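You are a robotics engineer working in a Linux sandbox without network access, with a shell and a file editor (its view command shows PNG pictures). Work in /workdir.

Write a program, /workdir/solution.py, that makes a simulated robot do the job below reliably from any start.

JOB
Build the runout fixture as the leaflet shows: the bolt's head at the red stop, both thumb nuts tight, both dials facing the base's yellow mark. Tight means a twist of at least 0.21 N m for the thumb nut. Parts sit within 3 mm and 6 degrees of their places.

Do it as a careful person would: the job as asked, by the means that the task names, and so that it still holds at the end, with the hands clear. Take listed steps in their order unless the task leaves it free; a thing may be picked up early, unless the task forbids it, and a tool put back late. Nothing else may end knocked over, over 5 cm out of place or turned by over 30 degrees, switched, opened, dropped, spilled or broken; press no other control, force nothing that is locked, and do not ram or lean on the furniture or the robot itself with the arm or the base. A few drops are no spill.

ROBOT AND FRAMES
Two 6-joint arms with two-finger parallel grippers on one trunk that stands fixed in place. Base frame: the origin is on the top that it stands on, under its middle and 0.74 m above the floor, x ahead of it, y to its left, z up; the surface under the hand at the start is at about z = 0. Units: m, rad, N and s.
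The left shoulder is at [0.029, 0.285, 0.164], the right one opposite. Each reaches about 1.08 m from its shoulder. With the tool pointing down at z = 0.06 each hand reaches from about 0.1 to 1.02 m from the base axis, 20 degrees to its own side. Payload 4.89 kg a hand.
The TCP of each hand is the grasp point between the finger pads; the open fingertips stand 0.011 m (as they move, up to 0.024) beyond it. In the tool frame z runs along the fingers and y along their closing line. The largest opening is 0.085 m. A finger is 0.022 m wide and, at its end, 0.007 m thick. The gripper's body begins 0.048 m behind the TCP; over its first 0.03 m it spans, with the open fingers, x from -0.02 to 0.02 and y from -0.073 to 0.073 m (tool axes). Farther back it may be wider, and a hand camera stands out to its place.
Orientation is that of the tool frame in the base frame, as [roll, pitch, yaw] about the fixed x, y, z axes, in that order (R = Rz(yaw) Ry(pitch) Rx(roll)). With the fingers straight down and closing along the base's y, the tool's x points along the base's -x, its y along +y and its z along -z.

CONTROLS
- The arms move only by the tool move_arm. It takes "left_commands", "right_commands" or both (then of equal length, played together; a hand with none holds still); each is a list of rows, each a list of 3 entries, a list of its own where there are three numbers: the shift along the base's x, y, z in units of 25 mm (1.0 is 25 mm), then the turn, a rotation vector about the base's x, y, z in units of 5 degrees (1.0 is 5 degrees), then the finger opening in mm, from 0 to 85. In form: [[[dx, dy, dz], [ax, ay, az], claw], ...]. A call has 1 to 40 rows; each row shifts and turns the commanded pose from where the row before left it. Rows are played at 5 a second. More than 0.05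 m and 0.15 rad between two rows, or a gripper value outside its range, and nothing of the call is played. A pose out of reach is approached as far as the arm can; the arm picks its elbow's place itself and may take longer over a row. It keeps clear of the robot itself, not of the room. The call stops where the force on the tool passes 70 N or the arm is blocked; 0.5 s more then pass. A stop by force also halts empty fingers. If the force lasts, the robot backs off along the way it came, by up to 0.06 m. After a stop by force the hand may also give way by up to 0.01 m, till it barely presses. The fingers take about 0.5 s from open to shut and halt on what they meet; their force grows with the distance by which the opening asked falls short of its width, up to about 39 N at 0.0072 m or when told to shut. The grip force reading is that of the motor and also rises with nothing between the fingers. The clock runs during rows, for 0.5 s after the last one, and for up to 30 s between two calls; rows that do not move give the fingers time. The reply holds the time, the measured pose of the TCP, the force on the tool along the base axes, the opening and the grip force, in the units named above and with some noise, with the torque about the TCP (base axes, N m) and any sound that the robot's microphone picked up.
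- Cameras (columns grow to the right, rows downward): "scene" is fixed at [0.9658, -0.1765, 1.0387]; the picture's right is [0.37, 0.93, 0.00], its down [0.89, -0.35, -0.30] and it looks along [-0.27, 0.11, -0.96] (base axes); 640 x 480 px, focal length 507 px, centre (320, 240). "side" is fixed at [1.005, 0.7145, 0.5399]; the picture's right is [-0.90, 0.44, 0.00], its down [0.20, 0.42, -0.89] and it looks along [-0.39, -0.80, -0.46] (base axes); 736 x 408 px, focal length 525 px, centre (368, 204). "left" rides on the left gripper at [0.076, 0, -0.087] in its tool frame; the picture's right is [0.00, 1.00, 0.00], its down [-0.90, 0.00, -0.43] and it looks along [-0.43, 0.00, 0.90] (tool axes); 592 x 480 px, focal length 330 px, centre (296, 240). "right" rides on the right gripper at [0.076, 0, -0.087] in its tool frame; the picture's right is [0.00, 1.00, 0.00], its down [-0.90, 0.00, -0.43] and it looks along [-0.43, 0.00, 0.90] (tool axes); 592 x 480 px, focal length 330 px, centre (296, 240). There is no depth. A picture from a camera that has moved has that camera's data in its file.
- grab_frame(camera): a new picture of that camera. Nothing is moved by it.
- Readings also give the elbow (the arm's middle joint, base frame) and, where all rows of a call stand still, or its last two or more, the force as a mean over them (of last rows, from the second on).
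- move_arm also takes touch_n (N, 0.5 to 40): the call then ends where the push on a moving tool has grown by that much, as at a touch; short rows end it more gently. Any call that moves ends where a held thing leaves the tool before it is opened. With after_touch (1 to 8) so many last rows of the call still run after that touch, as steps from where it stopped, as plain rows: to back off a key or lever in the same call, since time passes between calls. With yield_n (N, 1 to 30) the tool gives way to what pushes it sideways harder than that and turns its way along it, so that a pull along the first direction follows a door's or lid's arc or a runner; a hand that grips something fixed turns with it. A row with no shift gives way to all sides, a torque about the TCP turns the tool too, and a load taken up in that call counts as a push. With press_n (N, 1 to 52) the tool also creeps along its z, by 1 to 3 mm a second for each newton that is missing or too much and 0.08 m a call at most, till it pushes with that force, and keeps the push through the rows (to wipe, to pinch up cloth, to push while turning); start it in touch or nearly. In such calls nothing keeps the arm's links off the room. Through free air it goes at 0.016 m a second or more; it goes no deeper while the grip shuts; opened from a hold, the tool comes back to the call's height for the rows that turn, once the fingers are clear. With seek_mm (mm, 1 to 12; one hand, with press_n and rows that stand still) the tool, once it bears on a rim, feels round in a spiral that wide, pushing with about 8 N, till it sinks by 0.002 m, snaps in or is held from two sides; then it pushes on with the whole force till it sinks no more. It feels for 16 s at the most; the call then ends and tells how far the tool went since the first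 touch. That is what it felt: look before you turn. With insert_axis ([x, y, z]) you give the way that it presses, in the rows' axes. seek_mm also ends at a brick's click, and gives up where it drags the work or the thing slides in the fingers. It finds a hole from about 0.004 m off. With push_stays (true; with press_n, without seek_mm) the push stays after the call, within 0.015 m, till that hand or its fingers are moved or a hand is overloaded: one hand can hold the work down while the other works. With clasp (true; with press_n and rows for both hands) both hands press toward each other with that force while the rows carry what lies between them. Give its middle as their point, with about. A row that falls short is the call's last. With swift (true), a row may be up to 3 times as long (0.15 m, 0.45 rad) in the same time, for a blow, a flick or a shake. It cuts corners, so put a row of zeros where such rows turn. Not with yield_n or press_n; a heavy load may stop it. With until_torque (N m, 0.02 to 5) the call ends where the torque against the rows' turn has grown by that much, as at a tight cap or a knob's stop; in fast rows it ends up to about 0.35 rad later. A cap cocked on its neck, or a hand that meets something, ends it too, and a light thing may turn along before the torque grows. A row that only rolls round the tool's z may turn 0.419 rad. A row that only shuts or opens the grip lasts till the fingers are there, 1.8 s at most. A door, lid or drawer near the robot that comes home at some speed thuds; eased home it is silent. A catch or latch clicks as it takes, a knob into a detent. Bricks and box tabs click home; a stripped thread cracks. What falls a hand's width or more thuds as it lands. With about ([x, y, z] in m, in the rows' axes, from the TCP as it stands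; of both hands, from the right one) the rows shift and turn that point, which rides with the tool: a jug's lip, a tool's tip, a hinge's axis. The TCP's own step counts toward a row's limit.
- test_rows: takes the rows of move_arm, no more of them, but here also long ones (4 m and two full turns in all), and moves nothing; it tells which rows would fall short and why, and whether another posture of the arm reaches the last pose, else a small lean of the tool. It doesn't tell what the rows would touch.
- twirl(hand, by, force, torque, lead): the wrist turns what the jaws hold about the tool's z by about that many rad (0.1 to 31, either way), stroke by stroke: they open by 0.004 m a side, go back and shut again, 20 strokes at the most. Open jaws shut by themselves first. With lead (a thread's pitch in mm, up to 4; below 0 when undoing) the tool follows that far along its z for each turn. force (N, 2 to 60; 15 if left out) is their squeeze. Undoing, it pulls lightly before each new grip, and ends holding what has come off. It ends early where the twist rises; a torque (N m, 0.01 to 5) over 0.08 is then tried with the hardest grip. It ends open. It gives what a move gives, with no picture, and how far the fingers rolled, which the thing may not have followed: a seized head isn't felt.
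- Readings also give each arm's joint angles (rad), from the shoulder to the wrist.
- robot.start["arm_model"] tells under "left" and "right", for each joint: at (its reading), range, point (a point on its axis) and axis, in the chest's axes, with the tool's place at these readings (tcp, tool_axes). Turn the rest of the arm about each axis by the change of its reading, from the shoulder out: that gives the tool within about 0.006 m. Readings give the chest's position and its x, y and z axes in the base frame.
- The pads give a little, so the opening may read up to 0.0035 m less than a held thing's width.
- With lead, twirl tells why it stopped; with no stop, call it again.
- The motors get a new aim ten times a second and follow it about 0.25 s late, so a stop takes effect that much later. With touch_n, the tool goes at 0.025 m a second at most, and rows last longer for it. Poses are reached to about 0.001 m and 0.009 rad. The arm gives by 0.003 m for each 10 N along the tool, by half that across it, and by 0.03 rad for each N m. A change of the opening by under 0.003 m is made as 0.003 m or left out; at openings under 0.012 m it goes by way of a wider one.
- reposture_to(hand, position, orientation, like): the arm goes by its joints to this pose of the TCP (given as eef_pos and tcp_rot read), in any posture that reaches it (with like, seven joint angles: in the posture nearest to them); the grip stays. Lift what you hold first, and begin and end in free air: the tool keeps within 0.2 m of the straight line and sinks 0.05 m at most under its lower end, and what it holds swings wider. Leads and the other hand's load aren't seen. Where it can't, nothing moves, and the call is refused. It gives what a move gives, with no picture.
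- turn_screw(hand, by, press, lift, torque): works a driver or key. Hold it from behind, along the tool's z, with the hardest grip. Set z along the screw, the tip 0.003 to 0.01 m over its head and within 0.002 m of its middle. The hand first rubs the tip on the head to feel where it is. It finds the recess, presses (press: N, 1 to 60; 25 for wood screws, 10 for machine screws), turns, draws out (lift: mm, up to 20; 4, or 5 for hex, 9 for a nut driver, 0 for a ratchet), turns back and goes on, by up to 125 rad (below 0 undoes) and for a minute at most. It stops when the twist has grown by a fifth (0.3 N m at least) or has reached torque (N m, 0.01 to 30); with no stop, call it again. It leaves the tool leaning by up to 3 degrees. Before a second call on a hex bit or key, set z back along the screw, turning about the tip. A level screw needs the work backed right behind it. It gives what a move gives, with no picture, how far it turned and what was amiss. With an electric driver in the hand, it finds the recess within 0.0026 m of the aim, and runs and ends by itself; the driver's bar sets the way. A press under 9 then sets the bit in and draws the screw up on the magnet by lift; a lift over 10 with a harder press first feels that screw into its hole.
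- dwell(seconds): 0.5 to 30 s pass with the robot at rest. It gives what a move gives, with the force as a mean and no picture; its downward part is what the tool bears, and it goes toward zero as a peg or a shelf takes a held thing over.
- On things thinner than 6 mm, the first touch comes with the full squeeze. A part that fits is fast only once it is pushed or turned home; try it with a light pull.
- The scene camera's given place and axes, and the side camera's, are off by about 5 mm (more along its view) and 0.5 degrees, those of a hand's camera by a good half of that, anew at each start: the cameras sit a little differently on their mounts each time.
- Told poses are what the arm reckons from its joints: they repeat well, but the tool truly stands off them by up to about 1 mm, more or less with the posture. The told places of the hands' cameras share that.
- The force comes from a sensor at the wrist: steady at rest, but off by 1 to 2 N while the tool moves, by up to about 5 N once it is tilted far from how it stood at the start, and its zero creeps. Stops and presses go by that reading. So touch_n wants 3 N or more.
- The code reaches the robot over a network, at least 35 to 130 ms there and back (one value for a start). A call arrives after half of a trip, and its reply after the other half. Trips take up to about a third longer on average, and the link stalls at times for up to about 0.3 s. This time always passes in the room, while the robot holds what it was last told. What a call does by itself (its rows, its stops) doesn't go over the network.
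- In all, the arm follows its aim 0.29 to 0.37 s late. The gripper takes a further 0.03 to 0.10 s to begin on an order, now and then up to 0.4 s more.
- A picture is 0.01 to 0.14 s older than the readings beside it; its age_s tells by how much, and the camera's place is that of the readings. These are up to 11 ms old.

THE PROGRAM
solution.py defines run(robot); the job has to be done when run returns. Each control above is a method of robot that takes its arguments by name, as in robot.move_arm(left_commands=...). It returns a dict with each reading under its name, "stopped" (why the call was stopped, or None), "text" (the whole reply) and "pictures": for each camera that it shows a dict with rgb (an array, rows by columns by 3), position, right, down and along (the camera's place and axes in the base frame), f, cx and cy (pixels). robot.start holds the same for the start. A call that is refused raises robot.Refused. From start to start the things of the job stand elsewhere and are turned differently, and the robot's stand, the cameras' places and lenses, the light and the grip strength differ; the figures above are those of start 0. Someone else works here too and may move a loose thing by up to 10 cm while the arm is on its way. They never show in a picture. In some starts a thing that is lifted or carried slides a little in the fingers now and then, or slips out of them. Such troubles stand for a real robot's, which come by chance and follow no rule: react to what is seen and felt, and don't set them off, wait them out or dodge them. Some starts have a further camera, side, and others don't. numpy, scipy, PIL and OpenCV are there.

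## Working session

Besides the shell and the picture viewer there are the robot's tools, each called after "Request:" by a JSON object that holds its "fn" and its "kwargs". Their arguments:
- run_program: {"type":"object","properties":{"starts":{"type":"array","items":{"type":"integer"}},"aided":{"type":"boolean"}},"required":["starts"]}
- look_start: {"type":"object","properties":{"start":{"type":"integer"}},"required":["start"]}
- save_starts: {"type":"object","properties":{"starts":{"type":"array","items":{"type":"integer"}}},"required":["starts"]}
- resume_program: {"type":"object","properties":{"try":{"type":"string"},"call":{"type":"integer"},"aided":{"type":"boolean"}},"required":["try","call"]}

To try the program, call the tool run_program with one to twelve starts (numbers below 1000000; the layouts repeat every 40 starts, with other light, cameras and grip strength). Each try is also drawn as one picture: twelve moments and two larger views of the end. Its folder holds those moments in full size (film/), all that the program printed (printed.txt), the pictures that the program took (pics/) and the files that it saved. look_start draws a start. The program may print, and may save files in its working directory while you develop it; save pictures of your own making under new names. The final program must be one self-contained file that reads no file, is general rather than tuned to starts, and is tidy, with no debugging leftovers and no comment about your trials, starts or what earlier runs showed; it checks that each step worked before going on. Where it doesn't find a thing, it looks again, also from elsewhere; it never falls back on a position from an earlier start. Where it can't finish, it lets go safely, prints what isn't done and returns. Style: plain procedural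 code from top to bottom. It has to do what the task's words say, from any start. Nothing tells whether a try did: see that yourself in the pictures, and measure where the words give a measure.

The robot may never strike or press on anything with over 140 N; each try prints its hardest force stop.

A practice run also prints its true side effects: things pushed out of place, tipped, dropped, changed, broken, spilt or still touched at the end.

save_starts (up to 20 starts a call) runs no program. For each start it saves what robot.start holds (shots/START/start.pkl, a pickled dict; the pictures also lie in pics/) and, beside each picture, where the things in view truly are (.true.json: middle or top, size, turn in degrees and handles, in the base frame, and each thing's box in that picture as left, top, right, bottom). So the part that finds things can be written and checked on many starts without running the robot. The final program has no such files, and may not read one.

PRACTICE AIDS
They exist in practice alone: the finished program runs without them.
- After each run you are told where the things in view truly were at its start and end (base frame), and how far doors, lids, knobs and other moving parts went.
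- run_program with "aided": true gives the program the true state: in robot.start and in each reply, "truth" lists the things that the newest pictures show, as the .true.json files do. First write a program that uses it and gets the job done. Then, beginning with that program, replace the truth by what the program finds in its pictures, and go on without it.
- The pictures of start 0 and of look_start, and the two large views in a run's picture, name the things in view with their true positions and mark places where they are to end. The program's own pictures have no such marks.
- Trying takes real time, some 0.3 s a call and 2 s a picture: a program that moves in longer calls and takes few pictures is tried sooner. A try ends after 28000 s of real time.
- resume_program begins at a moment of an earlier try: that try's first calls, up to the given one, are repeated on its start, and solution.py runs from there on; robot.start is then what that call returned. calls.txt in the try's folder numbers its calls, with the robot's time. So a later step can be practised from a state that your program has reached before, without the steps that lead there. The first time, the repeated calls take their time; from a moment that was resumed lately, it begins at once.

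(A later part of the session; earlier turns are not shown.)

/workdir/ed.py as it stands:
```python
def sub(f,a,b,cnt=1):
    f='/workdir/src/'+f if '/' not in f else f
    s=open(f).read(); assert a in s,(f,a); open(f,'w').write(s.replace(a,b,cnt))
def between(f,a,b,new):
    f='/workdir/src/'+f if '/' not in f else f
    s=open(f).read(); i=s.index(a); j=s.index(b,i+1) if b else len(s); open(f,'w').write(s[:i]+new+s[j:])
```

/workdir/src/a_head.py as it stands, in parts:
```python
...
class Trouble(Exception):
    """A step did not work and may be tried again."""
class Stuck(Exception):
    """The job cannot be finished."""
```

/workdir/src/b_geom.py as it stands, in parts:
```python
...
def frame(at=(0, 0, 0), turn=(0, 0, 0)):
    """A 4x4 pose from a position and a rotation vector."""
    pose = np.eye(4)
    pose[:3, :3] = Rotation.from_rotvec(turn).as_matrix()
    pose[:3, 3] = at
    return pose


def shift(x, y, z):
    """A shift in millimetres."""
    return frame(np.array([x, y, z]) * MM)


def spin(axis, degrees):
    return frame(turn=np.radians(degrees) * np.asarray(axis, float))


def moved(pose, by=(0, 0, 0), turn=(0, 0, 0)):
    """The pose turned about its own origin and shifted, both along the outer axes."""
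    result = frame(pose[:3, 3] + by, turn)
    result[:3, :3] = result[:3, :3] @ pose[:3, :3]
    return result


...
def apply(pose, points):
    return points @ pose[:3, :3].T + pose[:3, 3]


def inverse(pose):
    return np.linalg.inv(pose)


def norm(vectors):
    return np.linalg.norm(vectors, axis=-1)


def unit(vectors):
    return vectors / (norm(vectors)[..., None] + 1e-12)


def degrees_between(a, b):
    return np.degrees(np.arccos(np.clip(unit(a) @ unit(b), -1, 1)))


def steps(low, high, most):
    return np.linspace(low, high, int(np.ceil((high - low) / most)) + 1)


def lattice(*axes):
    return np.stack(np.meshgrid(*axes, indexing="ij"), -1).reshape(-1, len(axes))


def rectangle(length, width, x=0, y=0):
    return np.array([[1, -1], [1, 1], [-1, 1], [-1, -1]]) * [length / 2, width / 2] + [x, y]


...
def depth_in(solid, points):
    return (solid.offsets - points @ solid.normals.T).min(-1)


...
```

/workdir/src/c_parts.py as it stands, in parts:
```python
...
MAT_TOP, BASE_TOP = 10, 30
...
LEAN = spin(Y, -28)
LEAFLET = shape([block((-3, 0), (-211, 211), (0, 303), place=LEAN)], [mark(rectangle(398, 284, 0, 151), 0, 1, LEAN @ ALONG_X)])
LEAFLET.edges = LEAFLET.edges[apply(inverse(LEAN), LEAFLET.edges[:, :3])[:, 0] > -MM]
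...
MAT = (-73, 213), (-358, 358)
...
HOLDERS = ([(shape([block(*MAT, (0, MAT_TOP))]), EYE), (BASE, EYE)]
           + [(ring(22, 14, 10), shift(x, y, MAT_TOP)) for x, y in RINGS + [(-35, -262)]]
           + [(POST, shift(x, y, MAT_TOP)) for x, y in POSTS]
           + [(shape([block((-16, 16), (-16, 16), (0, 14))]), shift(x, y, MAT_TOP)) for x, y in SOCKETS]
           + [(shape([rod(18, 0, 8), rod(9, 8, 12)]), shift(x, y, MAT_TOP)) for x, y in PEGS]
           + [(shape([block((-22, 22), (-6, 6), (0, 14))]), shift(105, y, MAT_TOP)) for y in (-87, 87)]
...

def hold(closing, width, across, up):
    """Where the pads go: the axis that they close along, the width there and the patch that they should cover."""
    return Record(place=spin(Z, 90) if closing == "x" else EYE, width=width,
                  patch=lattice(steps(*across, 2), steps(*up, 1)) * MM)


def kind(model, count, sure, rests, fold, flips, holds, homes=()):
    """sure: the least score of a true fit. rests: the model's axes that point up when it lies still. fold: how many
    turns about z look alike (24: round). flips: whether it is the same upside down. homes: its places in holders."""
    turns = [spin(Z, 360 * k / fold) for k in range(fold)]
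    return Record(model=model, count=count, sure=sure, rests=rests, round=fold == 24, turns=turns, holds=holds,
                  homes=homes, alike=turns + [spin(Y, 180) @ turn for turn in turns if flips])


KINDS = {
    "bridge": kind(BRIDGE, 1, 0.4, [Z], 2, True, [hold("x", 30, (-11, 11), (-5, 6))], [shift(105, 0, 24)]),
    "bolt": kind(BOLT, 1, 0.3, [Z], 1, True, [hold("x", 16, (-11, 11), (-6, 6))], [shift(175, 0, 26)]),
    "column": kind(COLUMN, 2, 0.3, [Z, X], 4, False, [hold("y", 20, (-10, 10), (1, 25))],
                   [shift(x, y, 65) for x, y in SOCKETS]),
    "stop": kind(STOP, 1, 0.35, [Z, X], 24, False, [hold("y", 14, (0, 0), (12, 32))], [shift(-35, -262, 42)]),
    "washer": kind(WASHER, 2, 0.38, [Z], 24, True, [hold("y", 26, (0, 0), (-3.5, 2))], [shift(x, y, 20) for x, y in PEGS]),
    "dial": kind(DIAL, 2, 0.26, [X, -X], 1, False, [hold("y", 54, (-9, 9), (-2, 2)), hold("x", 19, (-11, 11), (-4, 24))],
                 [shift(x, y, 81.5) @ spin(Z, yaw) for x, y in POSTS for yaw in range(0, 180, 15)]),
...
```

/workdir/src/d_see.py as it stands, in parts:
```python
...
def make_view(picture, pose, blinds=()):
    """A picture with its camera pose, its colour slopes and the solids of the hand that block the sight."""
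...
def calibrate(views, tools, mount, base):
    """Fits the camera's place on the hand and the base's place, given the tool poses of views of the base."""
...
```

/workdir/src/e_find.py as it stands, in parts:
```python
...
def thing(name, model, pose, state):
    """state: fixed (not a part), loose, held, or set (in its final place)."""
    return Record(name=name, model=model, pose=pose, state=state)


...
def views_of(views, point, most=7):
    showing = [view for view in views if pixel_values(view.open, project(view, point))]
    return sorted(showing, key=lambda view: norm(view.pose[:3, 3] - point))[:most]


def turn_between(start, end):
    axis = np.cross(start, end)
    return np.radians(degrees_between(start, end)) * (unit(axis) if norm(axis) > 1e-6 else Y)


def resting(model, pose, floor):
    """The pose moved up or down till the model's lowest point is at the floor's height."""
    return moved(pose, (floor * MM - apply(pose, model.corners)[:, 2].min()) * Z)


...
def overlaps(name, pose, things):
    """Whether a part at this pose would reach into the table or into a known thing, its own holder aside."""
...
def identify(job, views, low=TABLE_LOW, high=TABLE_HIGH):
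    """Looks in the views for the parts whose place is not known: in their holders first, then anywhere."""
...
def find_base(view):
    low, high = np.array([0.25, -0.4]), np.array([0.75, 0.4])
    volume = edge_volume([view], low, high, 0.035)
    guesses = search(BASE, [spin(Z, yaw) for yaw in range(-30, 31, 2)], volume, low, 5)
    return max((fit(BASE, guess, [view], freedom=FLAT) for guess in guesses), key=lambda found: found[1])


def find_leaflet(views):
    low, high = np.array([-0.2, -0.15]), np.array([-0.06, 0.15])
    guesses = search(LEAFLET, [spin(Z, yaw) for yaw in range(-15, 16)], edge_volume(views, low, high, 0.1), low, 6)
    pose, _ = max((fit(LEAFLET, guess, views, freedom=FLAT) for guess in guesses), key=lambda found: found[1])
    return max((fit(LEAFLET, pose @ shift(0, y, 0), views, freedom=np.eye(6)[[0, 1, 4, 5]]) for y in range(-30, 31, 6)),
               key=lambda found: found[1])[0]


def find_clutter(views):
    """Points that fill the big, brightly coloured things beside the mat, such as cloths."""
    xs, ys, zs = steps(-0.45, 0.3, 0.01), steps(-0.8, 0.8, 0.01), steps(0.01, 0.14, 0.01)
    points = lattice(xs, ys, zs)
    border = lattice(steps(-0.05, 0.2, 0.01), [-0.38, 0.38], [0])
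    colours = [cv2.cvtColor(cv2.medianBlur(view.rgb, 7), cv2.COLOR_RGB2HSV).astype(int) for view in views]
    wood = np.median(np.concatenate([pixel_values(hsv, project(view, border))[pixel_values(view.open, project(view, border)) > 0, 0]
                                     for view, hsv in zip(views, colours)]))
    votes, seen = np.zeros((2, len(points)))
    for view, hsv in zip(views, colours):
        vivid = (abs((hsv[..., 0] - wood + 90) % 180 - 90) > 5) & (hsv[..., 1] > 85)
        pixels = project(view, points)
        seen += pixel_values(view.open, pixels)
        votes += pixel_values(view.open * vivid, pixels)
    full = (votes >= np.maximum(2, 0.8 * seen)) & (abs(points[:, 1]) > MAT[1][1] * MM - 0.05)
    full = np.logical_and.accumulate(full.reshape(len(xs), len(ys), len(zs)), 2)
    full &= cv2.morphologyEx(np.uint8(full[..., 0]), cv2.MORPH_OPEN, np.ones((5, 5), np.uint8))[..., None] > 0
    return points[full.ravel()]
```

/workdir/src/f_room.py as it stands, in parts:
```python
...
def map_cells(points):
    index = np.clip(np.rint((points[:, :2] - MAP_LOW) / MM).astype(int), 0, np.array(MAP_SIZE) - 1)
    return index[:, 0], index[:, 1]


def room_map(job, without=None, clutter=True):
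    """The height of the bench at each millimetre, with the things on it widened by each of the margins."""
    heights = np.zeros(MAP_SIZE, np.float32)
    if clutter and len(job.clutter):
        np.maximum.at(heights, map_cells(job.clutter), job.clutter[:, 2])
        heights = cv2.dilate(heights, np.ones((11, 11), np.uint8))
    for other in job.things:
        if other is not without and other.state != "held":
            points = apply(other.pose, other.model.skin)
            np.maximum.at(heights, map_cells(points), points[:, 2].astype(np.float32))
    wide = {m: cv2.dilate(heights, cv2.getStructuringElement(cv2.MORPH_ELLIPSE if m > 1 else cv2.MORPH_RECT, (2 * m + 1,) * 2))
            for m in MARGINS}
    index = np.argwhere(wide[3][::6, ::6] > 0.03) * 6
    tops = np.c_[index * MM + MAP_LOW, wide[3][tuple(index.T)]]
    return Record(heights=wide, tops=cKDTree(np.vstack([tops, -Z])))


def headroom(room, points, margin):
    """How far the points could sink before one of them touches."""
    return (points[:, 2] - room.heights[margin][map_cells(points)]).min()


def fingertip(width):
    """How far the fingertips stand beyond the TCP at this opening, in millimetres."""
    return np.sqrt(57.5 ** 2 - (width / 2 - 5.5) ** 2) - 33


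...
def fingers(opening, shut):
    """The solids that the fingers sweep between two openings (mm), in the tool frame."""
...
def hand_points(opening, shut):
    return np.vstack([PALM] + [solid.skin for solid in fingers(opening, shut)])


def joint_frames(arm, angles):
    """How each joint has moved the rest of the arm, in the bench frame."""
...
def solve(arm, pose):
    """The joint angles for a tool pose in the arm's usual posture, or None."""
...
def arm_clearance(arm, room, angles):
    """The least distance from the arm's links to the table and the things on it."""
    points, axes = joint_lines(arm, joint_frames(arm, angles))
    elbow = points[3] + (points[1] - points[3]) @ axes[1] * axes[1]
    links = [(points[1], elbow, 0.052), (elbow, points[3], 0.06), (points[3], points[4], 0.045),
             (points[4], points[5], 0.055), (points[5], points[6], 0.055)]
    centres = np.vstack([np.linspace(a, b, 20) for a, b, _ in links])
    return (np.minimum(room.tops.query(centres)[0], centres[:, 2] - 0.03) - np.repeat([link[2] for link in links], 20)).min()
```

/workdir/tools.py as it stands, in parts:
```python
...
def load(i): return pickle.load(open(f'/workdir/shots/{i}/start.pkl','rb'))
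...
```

View /workdir/tmp/a.png

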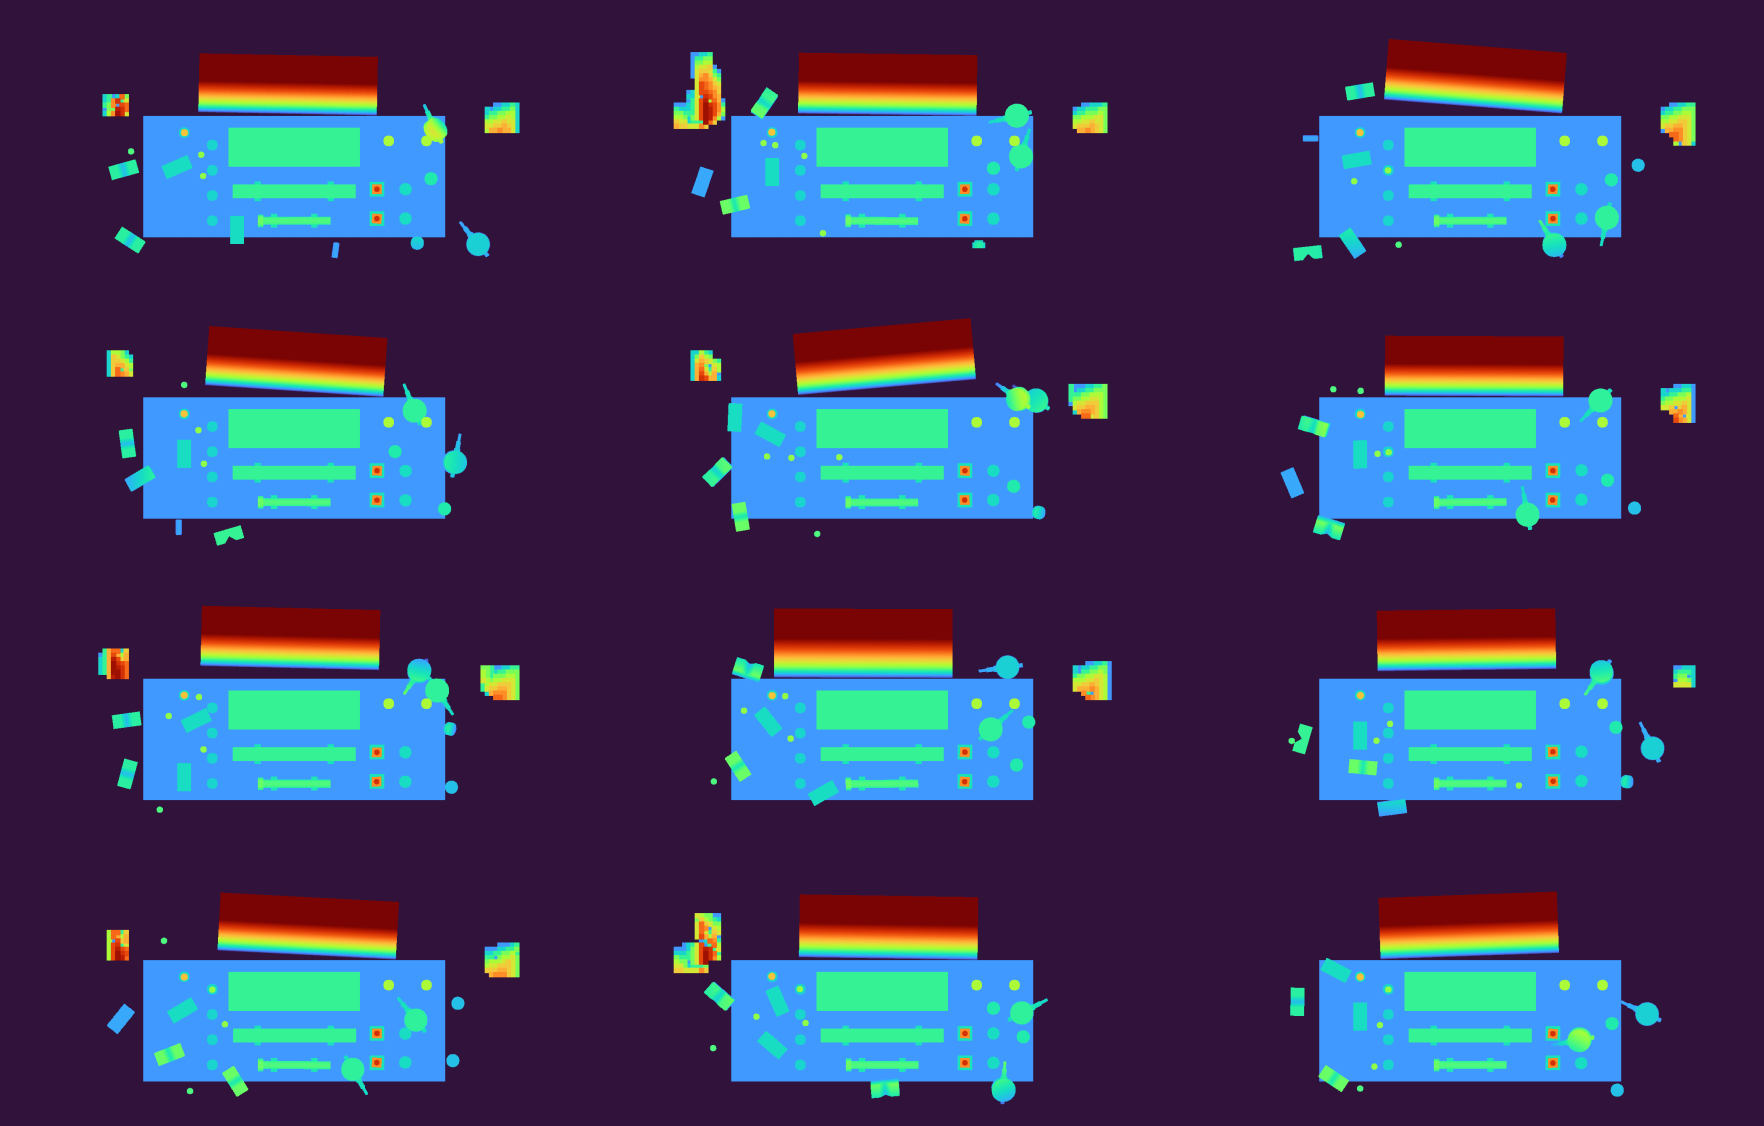

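```bash
cd /workdir && python3 - <<'EOF'
from ed import *
c='c_parts.py'; e='e_find.py'
sub(c,"rectangle(398, 284, 0, 151)","rectangle(398, 302, 0, 151)")
sub(e,"0.8 * seen","0.7 * seen")
EOF
cat > src/g_move.py <<'EOF'
# ---------------------------------------------------------------- moving and looking

DOWN = spin(Y, 180)


def read(arm, reply):
    arm.told = frame(reply[arm.name + "_eef_pos"], Rotation.from_euler("xyz", reply[arm.name + "_tcp_rot"]).as_rotvec())
    arm.pose = inverse(arm.bench) @ arm.told
    arm.angles = np.array(reply[arm.name + "_joint angles"])
    arm.width = reply[arm.name + "_gripper_width"] / MM
    arm.force = np.array(reply[arm.name + "_wrist_force"])


def camera_pose(picture):
    return frame(picture["position"], Rotation.from_matrix(np.c_[picture["right"], picture["down"], picture["along"]]).as_rotvec())


def make_arm(start, name, side):
    """bench: the bench frame as this arm reckons it. aim: its commanded pose. mount: its camera in the tool frame."""
    model = start["arm_model"][name]
    chest = frame(start["chest position"], Rotation.from_matrix(np.transpose(start["chest axes"])).as_rotvec())
    arm = Record(name=name, side=side, bench=EYE, chest=chest, opening=85, load=None, grip=None, parked=False,
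                 zero=np.array(model["at"]), ranges=np.array(model["range"]),
                 points=np.array(model["point"]), axes=np.array(model["axis"]),
                 tool=frame(model["tcp"], Rotation.from_matrix(np.transpose(model["tool_axes"])).as_rotvec()))
    read(arm, start)
    arm.aim = arm.told
    arm.mount = arm.told_mount = inverse(arm.told) @ camera_pose(start["pictures"][name])
    return arm


def move(job, arm, poses, opening=None, stride=40, rest=0, **options):
    """Leads the tool through the poses in rows of at most `stride` mm. Returns why it stopped early, or None."""
    arm.opening = arm.opening if opening is None else opening
    arm.parked = False
    rows = []
    for pose in poses:
        by, turn = gap(arm.aim, arm.bench @ pose)
        count = int(max(norm(by) / (stride * MM), norm(turn) / 0.14)) + 1
        rows += [[(by / count / 0.025).tolist(), (np.degrees(turn) / count / 5).tolist(), float(arm.opening)]] * count
        arm.aim = arm.bench @ pose
    rows += [[[0, 0, 0], [0, 0, 0], float(arm.opening)]] * rest
    for first in range(0, len(rows), 40):
        reply = job.robot.move_arm(**{arm.name + "_commands": rows[first:first + 40]}, **options)
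        read(arm, reply)
        if reply["stopped"]:
            break
    trace(job, arm, reply, rows, options)  # dev
    by, turn = gap(arm.aim, arm.told)
    if reply["stopped"] or "press_n" in options or norm(by) > 2.5 * MM or norm(turn) > 0.03:
        arm.aim = arm.told
    return reply["stopped"]


def aimed(arm):
    return inverse(arm.bench) @ arm.aim


def carried_points(arm):
    """The hand's outline, with what it holds, in the tool frame."""
    if arm.load is None:
        return hand_points(round(arm.opening), round(arm.opening))
    return np.vstack([hand_points(round(arm.width), round(arm.width)), apply(inverse(arm.grip), arm.load.model.skin[::3])])


def travel(job, arm, target, opening=None, rest=0):
    """Goes up, across and down to a pose, just high enough to clear everything on the way."""
    for other in job.arms:
        if other is not arm and not other.parked:
            other.parked = True
            arm.parked = True
            park(job, other)
    end = solve(arm, target)
    if end is None:
        raise Trouble(f"the {arm.name} arm cannot reach there")
    room, start = room_map(job), aimed(arm)
    by = target[:3, 3] - start[:3, 3]
    count = int(max(norm(by[:2]) / 0.04, abs(end - arm.angles).max() / 0.13)) + 1
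    shares = np.arange(count + 1) / count
    path = [start] + [joint_frames(arm, arm.angles + share * (end - arm.angles))[-1] @ arm.tool for share in shares[1:-1]] + [target]
    path = [moved(pose, start[:3, 3] + share * by - pose[:3, 3]) for pose, share in zip(path, shares)]
    points = carried_points(arm)
    if opening is not None:
        points = np.vstack([points, hand_points(opening, opening)])
    safe = max(pose[2, 3] - headroom(room, apply(pose, points), 12) for pose in path) + 15 * MM
    heights = np.interp(shares, (0, 1), (max(safe, start[2, 3]), max(safe, target[2, 3])))
    path = [moved(pose, (height - pose[2, 3]) * Z) for pose, height in zip(path, heights)]
    lift = path[:1] * 2 if safe > start[2, 3] else []
    drop = [path[-1], target] if safe > target[2, 3] else []
    stopped = move(job, arm, lift + path[1:] + drop, opening, stride=45, rest=rest)
    if stopped or norm(gap(arm.pose, target)[0]) > 5 * MM:
        raise Trouble(f"the {arm.name} arm did not get there: {stopped}")


def park(job, arm):
    travel(job, arm, inverse(arm.bench) @ frame([0.33, 0.42 * arm.side, 0.36]) @ DOWN)
    arm.parked = True


def take_view(job, arm):
    picture = job.robot.grab_frame(camera=arm.name)["pictures"][arm.name]
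    told = camera_pose(picture) @ inverse(arm.told_mount)
    told[:3, 3] = arm.told[:3, 3]
    corners = [apply(inverse(arm.mount), solid.corners) for solid in fingers(round(arm.width) + 2, round(arm.width))]
    view = make_view(picture, inverse(arm.bench) @ told @ arm.mount, [c[:, :2] / np.maximum(c[:, 2:], 0.01) for c in corners])
    view.open[-50:] = 0
    view.told = told
    keep_view(job, arm, view)  # dev
    return view


def heading(pose):
    """The tool's turn about the vertical in degrees; at zero the hand camera is on the robot's side of it."""
    return np.degrees(np.arctan2(-pose[0, 1], pose[1, 1]))


def look_from(job, arm, eye, yaw, pitch=0):
    """A view with the camera at that place, or as near to it as the hand and the arm find room; None if they don't."""
    room = room_map(job)
    pose = spin(Z, yaw) @ spin(Y, pitch) @ DOWN
    pose[:3, 3] = eye - pose[:3, :3] @ arm.mount[:3, 3]
    for _ in range(8):
        pose = moved(pose, max(0, 15 * MM - headroom(room, apply(pose, carried_points(arm)), 12)) * Z)
        angles = solve(arm, pose)
        if angles is not None and arm_clearance(arm, room, angles) > 3 * MM:
            travel(job, arm, pose, rest=1)
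            return take_view(job, arm)
        pose = moved(pose, 0.025 * unit(np.array([0, 0.1 * arm.side, pose[2, 3]]) - pose[:3, 3]))
    return None


def look_at_base(job, arm, looks):
    views = []
    for yaw, pitch, distance in looks:
        ray = (spin(Z, yaw * arm.side) @ spin(Y, pitch + 15))[:3, 2]
        views.append(look_from(job, arm, BASE_TOP * MM * Z + distance * ray, yaw * arm.side, pitch))
    return [view for view in views if view]


def calibrate_arm(arm, base_views, other_views=()):
    arm.mount, arm.bench, score = calibrate(base_views, [view.told for view in base_views], arm.mount, arm.bench)
    print("calibrated", arm.name, arm.bench[:3, 3], np.concatenate(gap(arm.told_mount, arm.mount)) * 1000, score)  # dev
    arm.pose = inverse(arm.bench) @ arm.told
    for view in [*base_views, *other_views]:
        view.pose = inverse(arm.bench) @ view.told @ arm.mount
    if score < 0.45:
        raise Stuck("the base is not seen clearly")


def sweep(job, arm, aside=0):
    """Views of this arm's half of the table: outward along the back, then inward along the front."""
    looks = ([(-0.03, y, -90) for y in steps(-0.08, 0.37, 0.09)] + [(-0.02, 0.42, -30), (0.14, 0.40, 30)]
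             + [(0.16, y, 90) for y in steps(0.05, 0.5, 0.09)[::-1]])
    views = [look_from(job, arm, np.array([x + aside, (y + aside) * arm.side, 0.3]), yaw * arm.side) for x, y, yaw in looks]
    return [view for view in views if view]


def survey(job):
    """Finds the base, calibrates both hand cameras on it, and finds everything else on the table."""
    views = []
    for arm in job.arms:
        if not job.things:
            for x, y in (0.5, 0), (0.55, -0.1), (0.55, 0.1), (0.42, 0):
                base, score = find_base(look_from(job, arm, np.array([x + 0.2, y, 0.44]), 0, 10))
                if score > 0.4:
                    break
            else:
                raise Stuck("the base was not found")
            for each in job.arms:
                each.bench = base
            job.things = [thing("holder", model, pose, "fixed") for model, pose in HOLDERS]
            views.append(take_view(job, arm))
            leaflet = thing("leaflet", LEAFLET, find_leaflet(views), "fixed")
            job.things.append(leaflet)
        base_views = look_at_base(job, arm, [(0, 0, 0.2), (0, 28, 0.22), (-60, 10, 0.21), (-100, -20, 0.24)])
        own = sweep(job, arm)
        base_views += look_at_base(job, arm, [(100, -20, 0.24), (60, 10, 0.21)])
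        calibrate_arm(arm, base_views, own + (views if arm is job.arms[0] else []))
        views += base_views + own
        leaflet.pose = find_leaflet(views[:1] + views_of(views, leaflet.pose[:3, 3] + 0.21 * Y, 4)
                                    + views_of(views, leaflet.pose[:3, 3] - 0.21 * Y, 4))
    job.clutter = find_clutter(views)
    identify(job, views)


EOF
cat > src/h_plan.py <<'EOF'
# ---------------------------------------------------------------- choosing grips

@lru_cache(None)
def grips(name):
    """The ways to grip a part: for each turn of the tool in the part's frame, the tool's places, the firmest first."""
    sort, ways = KINDS[name], []
    offsets = lattice(np.arange(-12, 13, 2), [0], np.arange(-2, 20, 1)) * MM
    for held in sort.holds:
        patch = apply(held.place, np.insert(held.patch, 1, 0, 1))
        for lean, flip in lattice(np.arange(0, 360, 7.5), [0, 180] if len(sort.turns) == 1 else [0]):
            turn = held.place @ spin(Y, lean) @ DOWN @ spin(Z, flip)
            local = ((patch - patch.mean(0)) @ turn[:3, :3])[None] - offsets[:, None]
            covered = ((abs(local[..., 0]) < 11.1 * MM) & (local[..., 2] < 0.1 * MM)).mean(1)
            costs = 3 * (1 - covered) + 15 * abs(offsets[:, 0]) + 15 * offsets[:, 2]
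            places = patch.mean(0) + (offsets - fingertip(held.width) * MM * Z) @ turn[:3, :3].T
            ways.append(Record(turn=turn, width=held.width,
                               places=[(costs[i], moved(turn, places[i])) for i in np.argsort(costs) if covered[i] > 0.4]))
    return ways


def tilt(pose):
    return degrees_between(pose[:3, 2], -Z)


def way_out(pose):
    """The direction nearest to straight up in which open fingers slide off what they held."""
    return unit(Z - pose[2, 1] * pose[:3, 1])


def hand_ease(room, pose, width):
    """What it costs to have the hand at this pose (more where it is tight), and how far it may open there."""
    best = np.inf, 0
    for cost, margin, spare in (1.6, 1, 6), (0.8, 3, 8), (0.3, 3, 14), (0, 6, 16):
        points = apply(pose, hand_points(min(85, width + spare), width))
        if headroom(room, points, margin) < 1.4 * MM or headroom(room, points + 20 * MM * way_out(pose), margin) < 0:
            break
        best = cost, min(85, width + spare)
    return best


def arm_ease(arm, room, pose):
    """What it costs to have the arm at this pose, and its joint angles there."""
    angles = solve(arm, pose)
    if angles is None:
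        return np.inf, arm.angles
    clearance = arm_clearance(arm, room, angles)
    cost = max(0, 15 * MM - clearance) * 60 + max(0, -clearance) * 200 + (tilt(pose) / 50) ** 2 + max(0, abs(angles[-1]) - 2.6)
    return (cost if clearance > -20 * MM else np.inf), angles


def plan_carry(job, part, goals, most_tilt, arms, room):
    """The easiest way to take the part and set it down at one of the goals, or None."""
    sort, best = KINDS[part.name], Record(cost=np.inf)
    for arm in arms:
        far = 2 * max(0, -arm.side * part.pose[1, 3])
        for way in grips(part.name):
            starts = [pose for pose in (part.pose @ turn for turn in sort.alike) if pose[2, :3] @ way.turn[:3, 2] < -0.42]
            ends = [goal for goal in goals if tilt(goal @ way.turn) < most_tilt + 1]
            if not starts or not ends:
                continue
            middle = way.places[0][1]
            ends = [(*arm_ease(arm, room, goal @ middle), goal) for goal in ends]
            landings = {}
            for start in starts:
                reach, angles = arm_ease(arm, room, start @ middle)
                swings = [cost + 0.12 * abs(there - angles).max() for cost, there, _ in ends]
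                reach += far + 0.12 * abs(angles - arm.angles).max()
                for number, (firmness, grip) in enumerate(way.places):
                    if reach + firmness + min(swings) >= best.cost:
                        break
                    taking, opening = hand_ease(room, start @ grip, way.width)
                    for end in np.argsort(swings):
                        cost = reach + firmness + taking + swings[end]
                        if cost >= best.cost:
                            break
                        if (number, end) not in landings:
                            landings[number, end] = hand_ease(room, ends[end][2] @ grip, way.width)
                        leaving, release = landings[number, end]
                        if cost + leaving < best.cost:
                            best = Record(cost=cost + leaving, arm=arm, start=start, grip=grip, width=way.width,
                                          opening=opening, release=release, goal=ends[end][2])
    return best if best.cost < np.inf else None


def free_spots(room, part, count=4):
    """Places on the mat with much room about them, not too far from the part."""
    level = np.uint8(room.heights[3] < (MAT_TOP + 1) * MM)
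    space = cv2.distanceTransform(level, cv2.DIST_L2, 5)
    spots = lattice(*(steps(low + 40, high - 40, 10) for low, high in MAT), [MAT_TOP]) * MM
    worth = np.minimum(space[map_cells(spots)], 70) - 60 * norm(spots - part.pose[:3, 3]) - 60 * abs(spots[:, 1])
    chosen = []
    for spot in spots[np.argsort(-worth)]:
        if space[map_cells(spot[None])] > min(part.model.radius / MM, 40) and all(norm(spot - c) > 0.05 for c in chosen):
            chosen.append(spot)
    return chosen[:count]


def plan_aside(job, part, arms, room):
    """A way to set the part down in a free holder or on a free spot, as nearly upright as it can be turned."""
    sort = KINDS[part.name]
    others = [t for t in job.things if t is not part]
    if part.name == "dial":
        homes = [home @ turn for home in sort.homes if not overlaps("dial", home, others) for turn in (EYE, spin(Z, 180))]
        plan = plan_carry(job, part, homes, 60, arms, room)
        if plan:
            return plan
    for rest in sorted(sort.rests, key=lambda axis: -axis[2]):
        for spot in free_spots(room, part):
            goals = [resting(sort.model, frame(spot) @ spin(Z, yaw) @ frame(turn=turn_between(rest, Z)), MAT_TOP)
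                     for yaw in range(0, 360, 30)]
            goals = [goal for goal in goals if headroom(room, apply(goal, sort.model.skin), 6) > -MM]
            plan = plan_carry(job, part, goals, 60, arms, room)
            if plan:
                return plan
    return None


EOF
sed -i 's/\[a-f\]_/[a-h]_/' dev.py
cat >> dev.py <<'EOF'
def world(n):
    th,cl,B=pickle.load(open(f'/workdir/tmp/world{n}.pkl','rb')); r=tools.load(n%40)
    job=Record(things=[thing('holder',m,p,'fixed') for m,p in HOLDERS]+[thing(k,LEAFLET,p,'fixed') if k=='leaflet' else thing(k,KINDS[k].model,p,'loose') for k,p in th],clutter=cl,arms=[make_arm(r,'right',-1),make_arm(r,'left',1)])
    for a in job.arms: a.bench=B[a.name]
    return job
GOALS=[('dowel',shift(x,y,35)) for y in(-62,62) for x in(-20,20)]+[('riser',shift(0,y,36)@spin(Z,90)) for y in(-62,62)]+[('vee',shift(0,y,56)@spin(Z,90)) for y in(-62,62)]+[('stop',shift(0,-100,50)),('bolt',shift(0,-8,66.8))]+[('column',shift(0,y,73)) for y in(-130,130)]+[('bridge',shift(0,0,104))]+[('washer',shift(0,y,115)) for y in(-130,130)]+[('nut',shift(0,y,122)) for y in(-130,130)]+[('dial',shift(0,y,141.5)) for y in(-33,33)]
EOF
cat > t16.py <<'EOF'
exec(open('dev.py').read())
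np.set_printoptions(suppress=True,linewidth=200,precision=0)
def desc(p): return f"{p.arm.name[0]} c{p.cost:.1f} t{tilt(p.start@p.grip):.0f}/{tilt(p.goal@p.grip):.0f} w{p.width}/{p.opening}/{p.release}" if p else 'NONE'
for n in map(int,sys.argv[1:]):
    job=world(n); out=[]; T=time.time()
    for part in sorted([t for t in job.things if t.name=='dial'],key=lambda t:-t.pose[2,3]):
        t=time.time(); p=plan_aside(job,part,job.arms,room_map(job,part)); out.append(f'DIAL {desc(p)} {time.time()-t:.0f}s z{p.goal[2,3]*1000 if p else 0:.0f}')
        if p: part.pose=p.goal
    for name,goal in GOALS:
        parts=[t for t in job.things if t.name==name and t.state=='loose']
        if not parts: continue
        part=parts[0]
        for k in range(3):
            t=time.time(); room=room_map(job,part); p=plan_carry(job,part,[goal@s for s in KINDS[name].turns],0,job.arms,room)
            if p: 
                if p.cost>1.2 or time.time()-t>3: out.append(f'{name} {desc(p)} {time.time()-t:.0f}s')
                break
            p=plan_aside(job,part,job.arms,room); out.append(f'{name.upper()} {desc(p)} {time.time()-t:.0f}s {p.goal[:3,3]*1000 if p else part.pose[:3,3]*1000}')
            if not p: break
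            part.pose=p.goal
        part.pose=goal; part.state='set'
    print(n,round(time.time()-T),' | '.join(out),flush=True)
EOF
(timeout 550 python3 t16.py 40 1 3 42 44 45 > tmp/o1.txt 2>&1 &  timeout 550 python3 t16.py 46 47 48 49 51 54 > tmp/o2.txt 2>&1; wait); cat tmp/o1.txt tmp/o2.txt
```

```text
40 27 DIAL l c3.2 t38/53 w54/68/70 3s z82 | DIAL l c3.8 t53/53 w54/70/70 1s z82 | DOWEL r c3.3 t53/37 w12/28/28 4s [ 124. -308.   27.] | VEE r c3.2 t45/45 w64/80/80 1s [ 173. -288.   24.] | washer l c0.9 t0/0 w26/40/42 5s | washer l c0.9 t0/0 w26/40/42 5s
1 24 DIAL l c6.0 t58/23 w54/62/70 9s z82 | DIAL l c3.6 t60/30 w54/70/70 2s z82 | DOWEL l c3.4 t30/60 w12/28/28 3s [ 163. -278.   27.]
3 37 DIAL l c4.0 t60/30 w54/68/70 3s z82 | DIAL NONE 12s z0 | NUT l c1.2 t15/0 w28/44/44 6s [114.   0.  24.] | NUT r c2.3 t38/53 w28/44/44 2s [114.   0.  18.] | DIAL l c3.0 t45/45 w54/70/70 3s [-15. 225.  82.]
42 19 DIAL l c4.2 t30/60 w54/68/70 3s z82 | DIAL l c6.5 t31/60 w54/70/70 1s z82 | DOWEL r c3.3 t45/45 w12/28/28 4s [ 173. -278.   27.] | VEE r c2.8 t38/52 w64/80/80 1s [ 163. -278.   24.]
44 29 DIAL l c2.5 t26/8 w54/68/70 10s z20 | DIAL l c2.8 t25/53 w54/70/70 3s z82 | washer l c0.9 t0/0 w26/40/42 5s | DIAL l c2.5 t45/45 w54/70/70 3s [-15. 315.  82.]
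45 21 DIAL l c0.8 t0/0 w54/70/70 5s z20 | DIAL l c5.2 t30/60 w54/68/70 3s z82 | nut l c1.5 t0/0 w28/44/44 1s | DIAL l c3.6 t30/60 w54/70/70 3s [-15. 315.  82.]
46 68 DIAL NONE 17s z0 | DIAL NONE 10s z0 | riser r c1.4 t0/0 w30/38/46 1s | washer l c0.9 t0/0 w26/40/42 4s | washer l c0.9 t0/0 w26/40/42 4s | nut l c1.9 t49/0 w28/42/44 1s | DIAL NONE 16s [-46. 340.  20.] | DIAL l c1.4 t9/15 w54/70/70 3s [114.   0.  20.] | DIAL r c0.6 t0/0 w54/70/70 3s [114.   0.  20.] | DIAL r c0.6 t0/0 w54/70/70 4s [114.   0.  20.]
47 48 DIAL l c0.6 t0/0 w54/70/70 5s z20 | DIAL NONE 13s z0 | vee r c5.7 t26/0 w64/78/80 0s | washer l c0.9 t0/0 w26/40/42 4s | DIAL NONE 17s [-102.  298.   10.] | DIAL l c2.5 t45/45 w54/70/70 2s [-15. 225.  82.]
48 27 DIAL l c1.3 t13/15 w54/70/70 3s z20 | DIAL l c2.5 t45/45 w54/70/70 2s z82 | riser r c1.3 t17/0 w64/80/78 0s | VEE r c2.9 t52/37 w64/80/80 1s [  65. -278.   24.] | washer l c0.9 t0/0 w26/40/42 4s | washer l c0.9 t0/0 w26/40/42 4s | DIAL l c0.9 t0/0 w54/70/70 4s [114.   0.  20.] | DIAL r c8.6 t30/60 w54/68/70 2s [-15. 315.  82.]
49 29 DIAL l c4.2 t38/53 w54/62/70 4s z82 | DIAL NONE 13s z0 | DIAL l c5.9 t30/60 w54/60/70 3s [-15. 315.  82.]
51 17 DIAL l c3.5 t30/60 w54/68/70 3s z82 | DIAL l c2.2 t9/23 w54/70/70 2s z20 | DIAL l c3.0 t30/60 w54/70/70 3s [-15. 315.  82.]
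54 13 DIAL l c4.3 t61/15 w54/62/70 3s z82 | DIAL l c2.6 t45/45 w54/70/70 1s z82 | washer l c0.9 t0/0 w26/40/42 4s
```

```bash
cd /workdir && python3 - <<'EOF'
from ed import *
c='c_parts.py'
between(c,"def hold(","def kind(",'''def hold(place, width, across, up, cost=0):
    """A place for the pads: they close along the place's y and should cover the patch in its x and z."""
    return Record(place=place, width=width, cost=cost, patch=apply(place, lattice(steps(*across, 2), [0], steps(*up, 1)) * MM))


''')
s=open('src/'+c).read()
s=s.replace('''[hold("y", 54, (-9, 9), (-2, 2)), hold("x", 19, (-11, 11), (-4, 24))],''','''[hold(CROSS, 19, (-11, 11), (-4, 24)), hold(EYE, 8, (-5, 5), (-50, -36), 1.5)]
                 + [hold(spin(X, turn), 54, (-9, 9), (-2, 2), abs(turn) / 100) for turn in range(-45, 46, 15)],''')
s=s.replace('hold("x",','hold(CROSS,').replace('hold("y",','hold(EYE,').replace("KINDS = {","CROSS = spin(Z, 90)\nKINDS = {")
open('src/'+c,'w').write(s)
f='f_room.py'
between(f,"    links = [(points[1]","    centres =",'''    wrist = points[6] + (points[5] - points[6]) @ axes[6] * axes[6]
    links = [(points[1], elbow, 0.052), (elbow, points[3], 0.06), (points[3], points[4], 0.045),
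             (points[4], points[5], 0.055), (points[5], wrist, 0.055)]
''')
sub(f,"tops=cKDTree(np.vstack([tops, -Z])))","tops=cKDTree(np.vstack([tops, -Z])), known={})")
EOF
cat > src/h_plan.py <<'EOF'
# ---------------------------------------------------------------- choosing grips

EASY = 2.5


@lru_cache(None)
def grips(name):
    """The ways to grip a part: for each turn of the tool in the part's frame, the tool's places, the firmest first."""
    sort, ways = KINDS[name], []
    offsets = lattice(np.arange(-12, 13, 3), [0], np.arange(-2, 20)) * MM
    for held in sort.holds:
        middle = held.patch.mean(0)
        for lean, flip in lattice(np.arange(0, 360, 7.5), [0, 180] if len(sort.turns) == 1 else [0]):
            turn = held.place @ spin(Y, lean) @ DOWN @ spin(Z, flip)
            local = ((held.patch - middle) @ turn[:3, :3])[None] - offsets[:, None]
            covered = ((abs(local[..., 0]) < 11.1 * MM) & (local[..., 2] < 0.1 * MM)).mean(1)
            costs = held.cost + 3 * (1 - covered) + 15 * abs(offsets[:, 0]) + 15 * offsets[:, 2]
            origins = middle + (offsets - fingertip(held.width) * MM * Z) @ turn[:3, :3].T
            places = [(costs[i], moved(turn, origins[i])) for i in np.argsort(costs) if covered[i] > 0.4]
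            skin = apply(inverse(places[0][1]), sort.model.skin[::5])
            if all(depth_in(solid, skin).max() < MM for solid in fingers(held.width + 16, held.width)):
                ways.append(Record(turn=turn, width=held.width, places=places))
    return ways


def tilt(pose):
    return np.degrees(np.arccos(np.clip(-pose[..., 2, 2], -1, 1)))


def way_out(pose):
    """The direction nearest to straight up in which open fingers slide off what they held."""
    return unit(Z - pose[2, 1] * pose[:3, 1])


def hand_ease(room, pose, width):
    """What it costs to have the hand at this pose (more where it is tight), and how far it may open there."""
    key = pose.round(4).tobytes(), width
    if key not in room.known:
        room.known[key] = np.inf, 0
        for cost, margin, spare in (1.6, 1, 6), (0.8, 3, 8), (0.3, 3, 14), (0, 6, 16):
            points = apply(pose, hand_points(min(85, width + spare), width))
            if headroom(room, points, margin) < 1.4 * MM or headroom(room, points + 20 * MM * way_out(pose), margin) < 0:
                break
            room.known[key] = cost, min(85, width + spare)
    return room.known[key]


def arm_ease(room, pose, arm):
    """What it costs to have the arm at this pose, and its joint angles there."""
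    key = pose.round(4).tobytes(), arm.name
    if key not in room.known:
        angles = solve(arm, pose)
        clearance = -1 if angles is None else arm_clearance(arm, room, angles)
        room.known[key] = (np.inf, arm.zero) if clearance < -15 * MM else (
            60 * max(0, 15 * MM - clearance) + 200 * max(0, -clearance) + max(0, abs(angles[-1]) - 2.6), angles)
    return room.known[key]


def plan_carry(room, arms, name, pose, goals, extras, most_tilt, limit=np.inf):
    """The easiest way to take a part from a pose to one of the goals, each with its extra cost; None if there is none."""
    starts, goals, options = pose @ np.array(KINDS[name].alike), np.array(goals), []
    for way in grips(name):
        taking, leaving = starts @ way.turn, goals @ way.turn
        ending = np.where(tilt(leaving) < most_tilt + 1, (tilt(leaving) / 50) ** 2 + extras, np.inf)
        for k in np.flatnonzero(tilt(taking) < 65) if ending.min() < np.inf else ():
            turning = np.arccos(np.clip((leaving[:, :3, :3] * taking[k, :3, :3]).sum((1, 2)) / 2 - 0.5, -1, 1))
            for arm in arms:
                least = ((tilt(taking[k]) / 50) ** 2 + 2 * max(0, -arm.side * pose[1, 3])
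                         + 0.12 * norm(gap(arm.pose, taking[k])[1]) + ending + 0.12 * turning)
                options.append((least.min() + way.places[0][0], least, way, starts[k], arm))
    best = None
    for _, least, way, start, arm in sorted(options, key=lambda option: option[0]):
        for firmness, grip in way.places:
            if least.min() + firmness > limit:
                break
            tight, opening = hand_ease(room, start @ grip, way.width)
            if least.min() + firmness + tight >= limit:
                continue
            reach, angles = arm_ease(room, start @ way.places[0][1], arm)
            reach += 0.12 * max(0, abs(angles - arm.angles).max() - np.pi)
            for end in np.argsort(least):
                cost = least[end] + firmness + tight + reach
                if cost >= limit:
                    break
                there, final = arm_ease(room, goals[end] @ way.places[0][1], arm)
                cost += there + 0.3 * max(0, abs(final - angles).max() - np.pi)
                if cost < limit:
                    cramped, release = hand_ease(room, goals[end] @ grip, way.width)
                    if cost + cramped < limit:
                        best = Record(cost=cost + cramped, arm=arm, start=start, grip=grip, width=way.width,
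                                      opening=opening, release=release, goal=goals[end], choice=end)
                        limit = best.cost - 0.03
    return best


def free_places(room, part):
    """Poses for the part on the mat, in each way that it can lie, where there is much room about it."""
    sort = KINDS[part.name]
    space = cv2.distanceTransform(np.uint8(room.heights[3] < (MAT_TOP + 1) * MM), cv2.DIST_L2, 5)
    spots = lattice(*(steps(low + 40, high - 40, 10) for low, high in MAT), [MAT_TOP]) * MM
    worth = np.minimum(space[map_cells(spots)], 70) - 60 * norm(spots - part.pose[:3, 3]) - 30 * abs(spots[:, 1])
    chosen = []
    for spot in spots[np.argsort(-worth)]:
        if len(chosen) < 4 and all(norm(spot - other) > 0.06 for other in chosen + [part.pose[:3, 3]]):
            chosen.append(spot)
    places = [resting(sort.model, frame(spot) @ spin(Z, yaw) @ frame(turn=turn_between(rest, Z)), MAT_TOP)
              for spot in chosen for rest in sort.rests for yaw in range(0, 360, 30)]
    return [place for place in places if headroom(room, apply(place, sort.model.skin), 6) > -MM]


def plan_step(room, arms, part, goals, most_tilt):
    """The next carry on a part's way to one of the goals: straight there, or to a free place for a new grip.
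    With no goals, the part is only to be taken out of the way."""
    direct = plan_carry(room, arms, part.name, part.pose, goals, 0, most_tilt) if len(goals) else None
    places = [] if direct and direct.cost < EASY else free_places(room, part)
    later, tried = np.full(len(places), EASY), set()
    while places:
        aside = plan_carry(room, arms, part.name, part.pose, places, later, 60, direct.cost if direct else np.inf)
        if aside is None:
            break
        if aside.choice in tried or not len(goals):
            aside.final = False
            return aside
        onward = plan_carry(room, arms, part.name, aside.goal, goals, 0, most_tilt)
        later[aside.choice] = EASY + max(0, (onward.cost if onward else 12 - 3 * aside.goal[2, 2]) - 1)
        tried.add(aside.choice)
        if len(tried) == 24:
            later[[k for k in range(len(places)) if k not in tried]] += 20
    if direct:
        direct.final = True
    return direct


EOF
cat > t16.py <<'EOF'
exec(open('dev.py').read())
np.set_printoptions(suppress=True,linewidth=200,precision=0)
def desc(p): return f"{p.arm.name[0]} c{p.cost:.1f} t{tilt(p.start@p.grip):.0f}/{tilt(p.goal@p.grip):.0f} w{p.width}/{p.opening}/{p.release}" if p else 'NONE'
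for n in map(int,sys.argv[1:]):
    job=world(n); out=[]; T=time.time()
    D=sorted([t for t in job.things if t.name=='dial'],key=lambda t:-t.pose[2,3])
    for name,goal in [('post',0),('post',1)]+GOALS:
        parts=[t for t in job.things if t.name==name and t.state=='loose'] if name!='post' else [D[goal]]
        if not parts: continue
        part=parts[0]
        G=[goal@s for s in KINDS[name].turns] if name!='post' else [h@t for h in KINDS['dial'].homes if not overlaps('dial',h,[t for t in job.things if t is not part]) for t in (EYE,spin(Z,180))]
        for k in range(3):
            t=time.time(); p=plan_step(room_map(job,part),job.arms,part,G,60 if name=='post' else 0)
            if not p or not p.final or p.cost>1.5 or time.time()-t>3: out.append(f'{name if p and p.final else name.upper()} {desc(p)} {time.time()-t:.0f}s'+('' if p and p.final else f' {p.goal[:3,3]*1000 if p else part.pose[:3,3]*1000}'))
            if not p: break
            part.pose=p.goal
            if p.final: break
        if name!='post': part.pose=goal; part.state='set'
    print(n,round(time.time()-T),' | '.join(out),flush=True)
EOF
(timeout 550 python3 t16.py 40 1 3 42 44 45 > tmp/o1.txt 2>&1 &  timeout 550 python3 t16.py 46 47 48 49 51 54 > tmp/o2.txt 2>&1; wait); cat tmp/o1.txt tmp/o2.txt
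```

```text
40 17 post l c2.9 t38/54 w54/70/70 3s | post l c3.6 t54/54 w54/68/70 1s | DOWEL r c13.7 t0/0 w12/28/28 1s [ 124. -308.   16.] | DOWEL r c13.7 t0/0 w12/28/28 1s [ 144. -248.   16.] | DOWEL r c13.7 t0/0 w12/28/28 1s [ 124. -308.   16.] | VEE r c14.5 t1/0 w64/80/80 1s [ 173. -318.   25.] | VEE r c14.0 t0/0 w64/80/80 1s [ 124. -278.   25.] | VEE r c14.0 t0/0 w64/80/80 1s [  65. -278.   25.]
1 15 post l c2.0 t24/49 w54/70/70 0s | post l c3.7 t52/40 w54/70/70 3s | DOWEL l c13.5 t0/0 w12/28/28 1s [ 163. -278.   16.] | DOWEL r c13.5 t0/0 w12/28/28 1s [ 104. -258.   16.] | DOWEL r c13.5 t0/0 w12/28/28 1s [ 163. -278.   16.]
3 38 post l c4.0 t60/30 w54/68/70 21s | post l c3.1 t45/45 w54/70/70 5s | NUT l c14.7 t15/0 w28/44/44 3s [134. 318.  24.] | NUT l c13.8 t0/0 w28/44/44 1s [ 65. 318.  24.] | NUT l c13.8 t0/0 w28/44/44 1s [134. 318.  24.]
42 37 post l c3.2 t38/54 w54/68/70 19s | post l c3.9 t43/56 w54/70/70 3s | DOWEL r c13.8 t0/0 w12/26/28 2s [ 173. -278.   16.] | DOWEL r c13.5 t0/0 w12/28/28 1s [ 173. -139.   16.] | DOWEL r c13.5 t0/0 w12/28/28 1s [ 173. -278.   16.] | VEE l c14.3 t0/0 w64/80/80 2s [ 163. -278.   25.] | VEE r c14.3 t0/0 w64/80/80 1s [ 104. -278.   25.] | VEE r c13.9 t0/0 w64/80/80 1s [ 163. -278.   25.]
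44 10 post l c2.7 t21/56 w54/68/70 2s | post l c3.0 t27/54 w54/70/70 1s
45 67 post l c3.8 t60/33 w54/68/70 27s | POST l c4.8 t0/0 w54/70/70 30s [ 163. -278.   20.] | post r c2.6 t45/45 w54/70/70 0s
46 44 post l c3.6 t37/58 w54/68/70 7s | POST l c5.4 t9/15 w54/70/70 28s [134. 318.  20.] | post l c2.7 t30/60 w54/70/70 1s
47 83 POST l c4.7 t0/0 w54/70/70 37s [ 75. 318.  20.] | post l c2.6 t45/45 w54/70/70 0s | POST l c7.1 t0/0 w54/62/70 38s [173. 129.  20.] | post l c2.9 t30/60 w54/70/70 1s | VEE r c3.3 t3/23 w64/80/80 0s [  36. -308.   24.]
48 41 POST l c5.3 t12/8 w54/70/70 31s [ 36. 278.  20.] | post l c2.8 t30/60 w54/70/70 1s | post l c2.6 t45/45 w54/70/70 0s | VEE r c13.8 t0/0 w64/80/80 0s [  65. -318.   25.] | VEE r c13.8 t0/0 w64/80/80 1s [ 124. -288.   25.] | VEE r c13.8 t0/0 w64/80/80 1s [  65. -278.   25.]
49 39 post l c3.3 t45/47 w54/68/70 2s | post l c4.1 t37/58 w54/70/70 31s
51 62 post l c2.9 t45/47 w54/70/70 1s | POST l c7.4 t6/15 w54/68/70 55s [163. 318.  20.] | post l c3.1 t45/45 w54/70/70 1s
54 4 post l c1.9 t31/47 w54/70/70 0s | post l c2.7 t45/45 w54/70/70 0s
```

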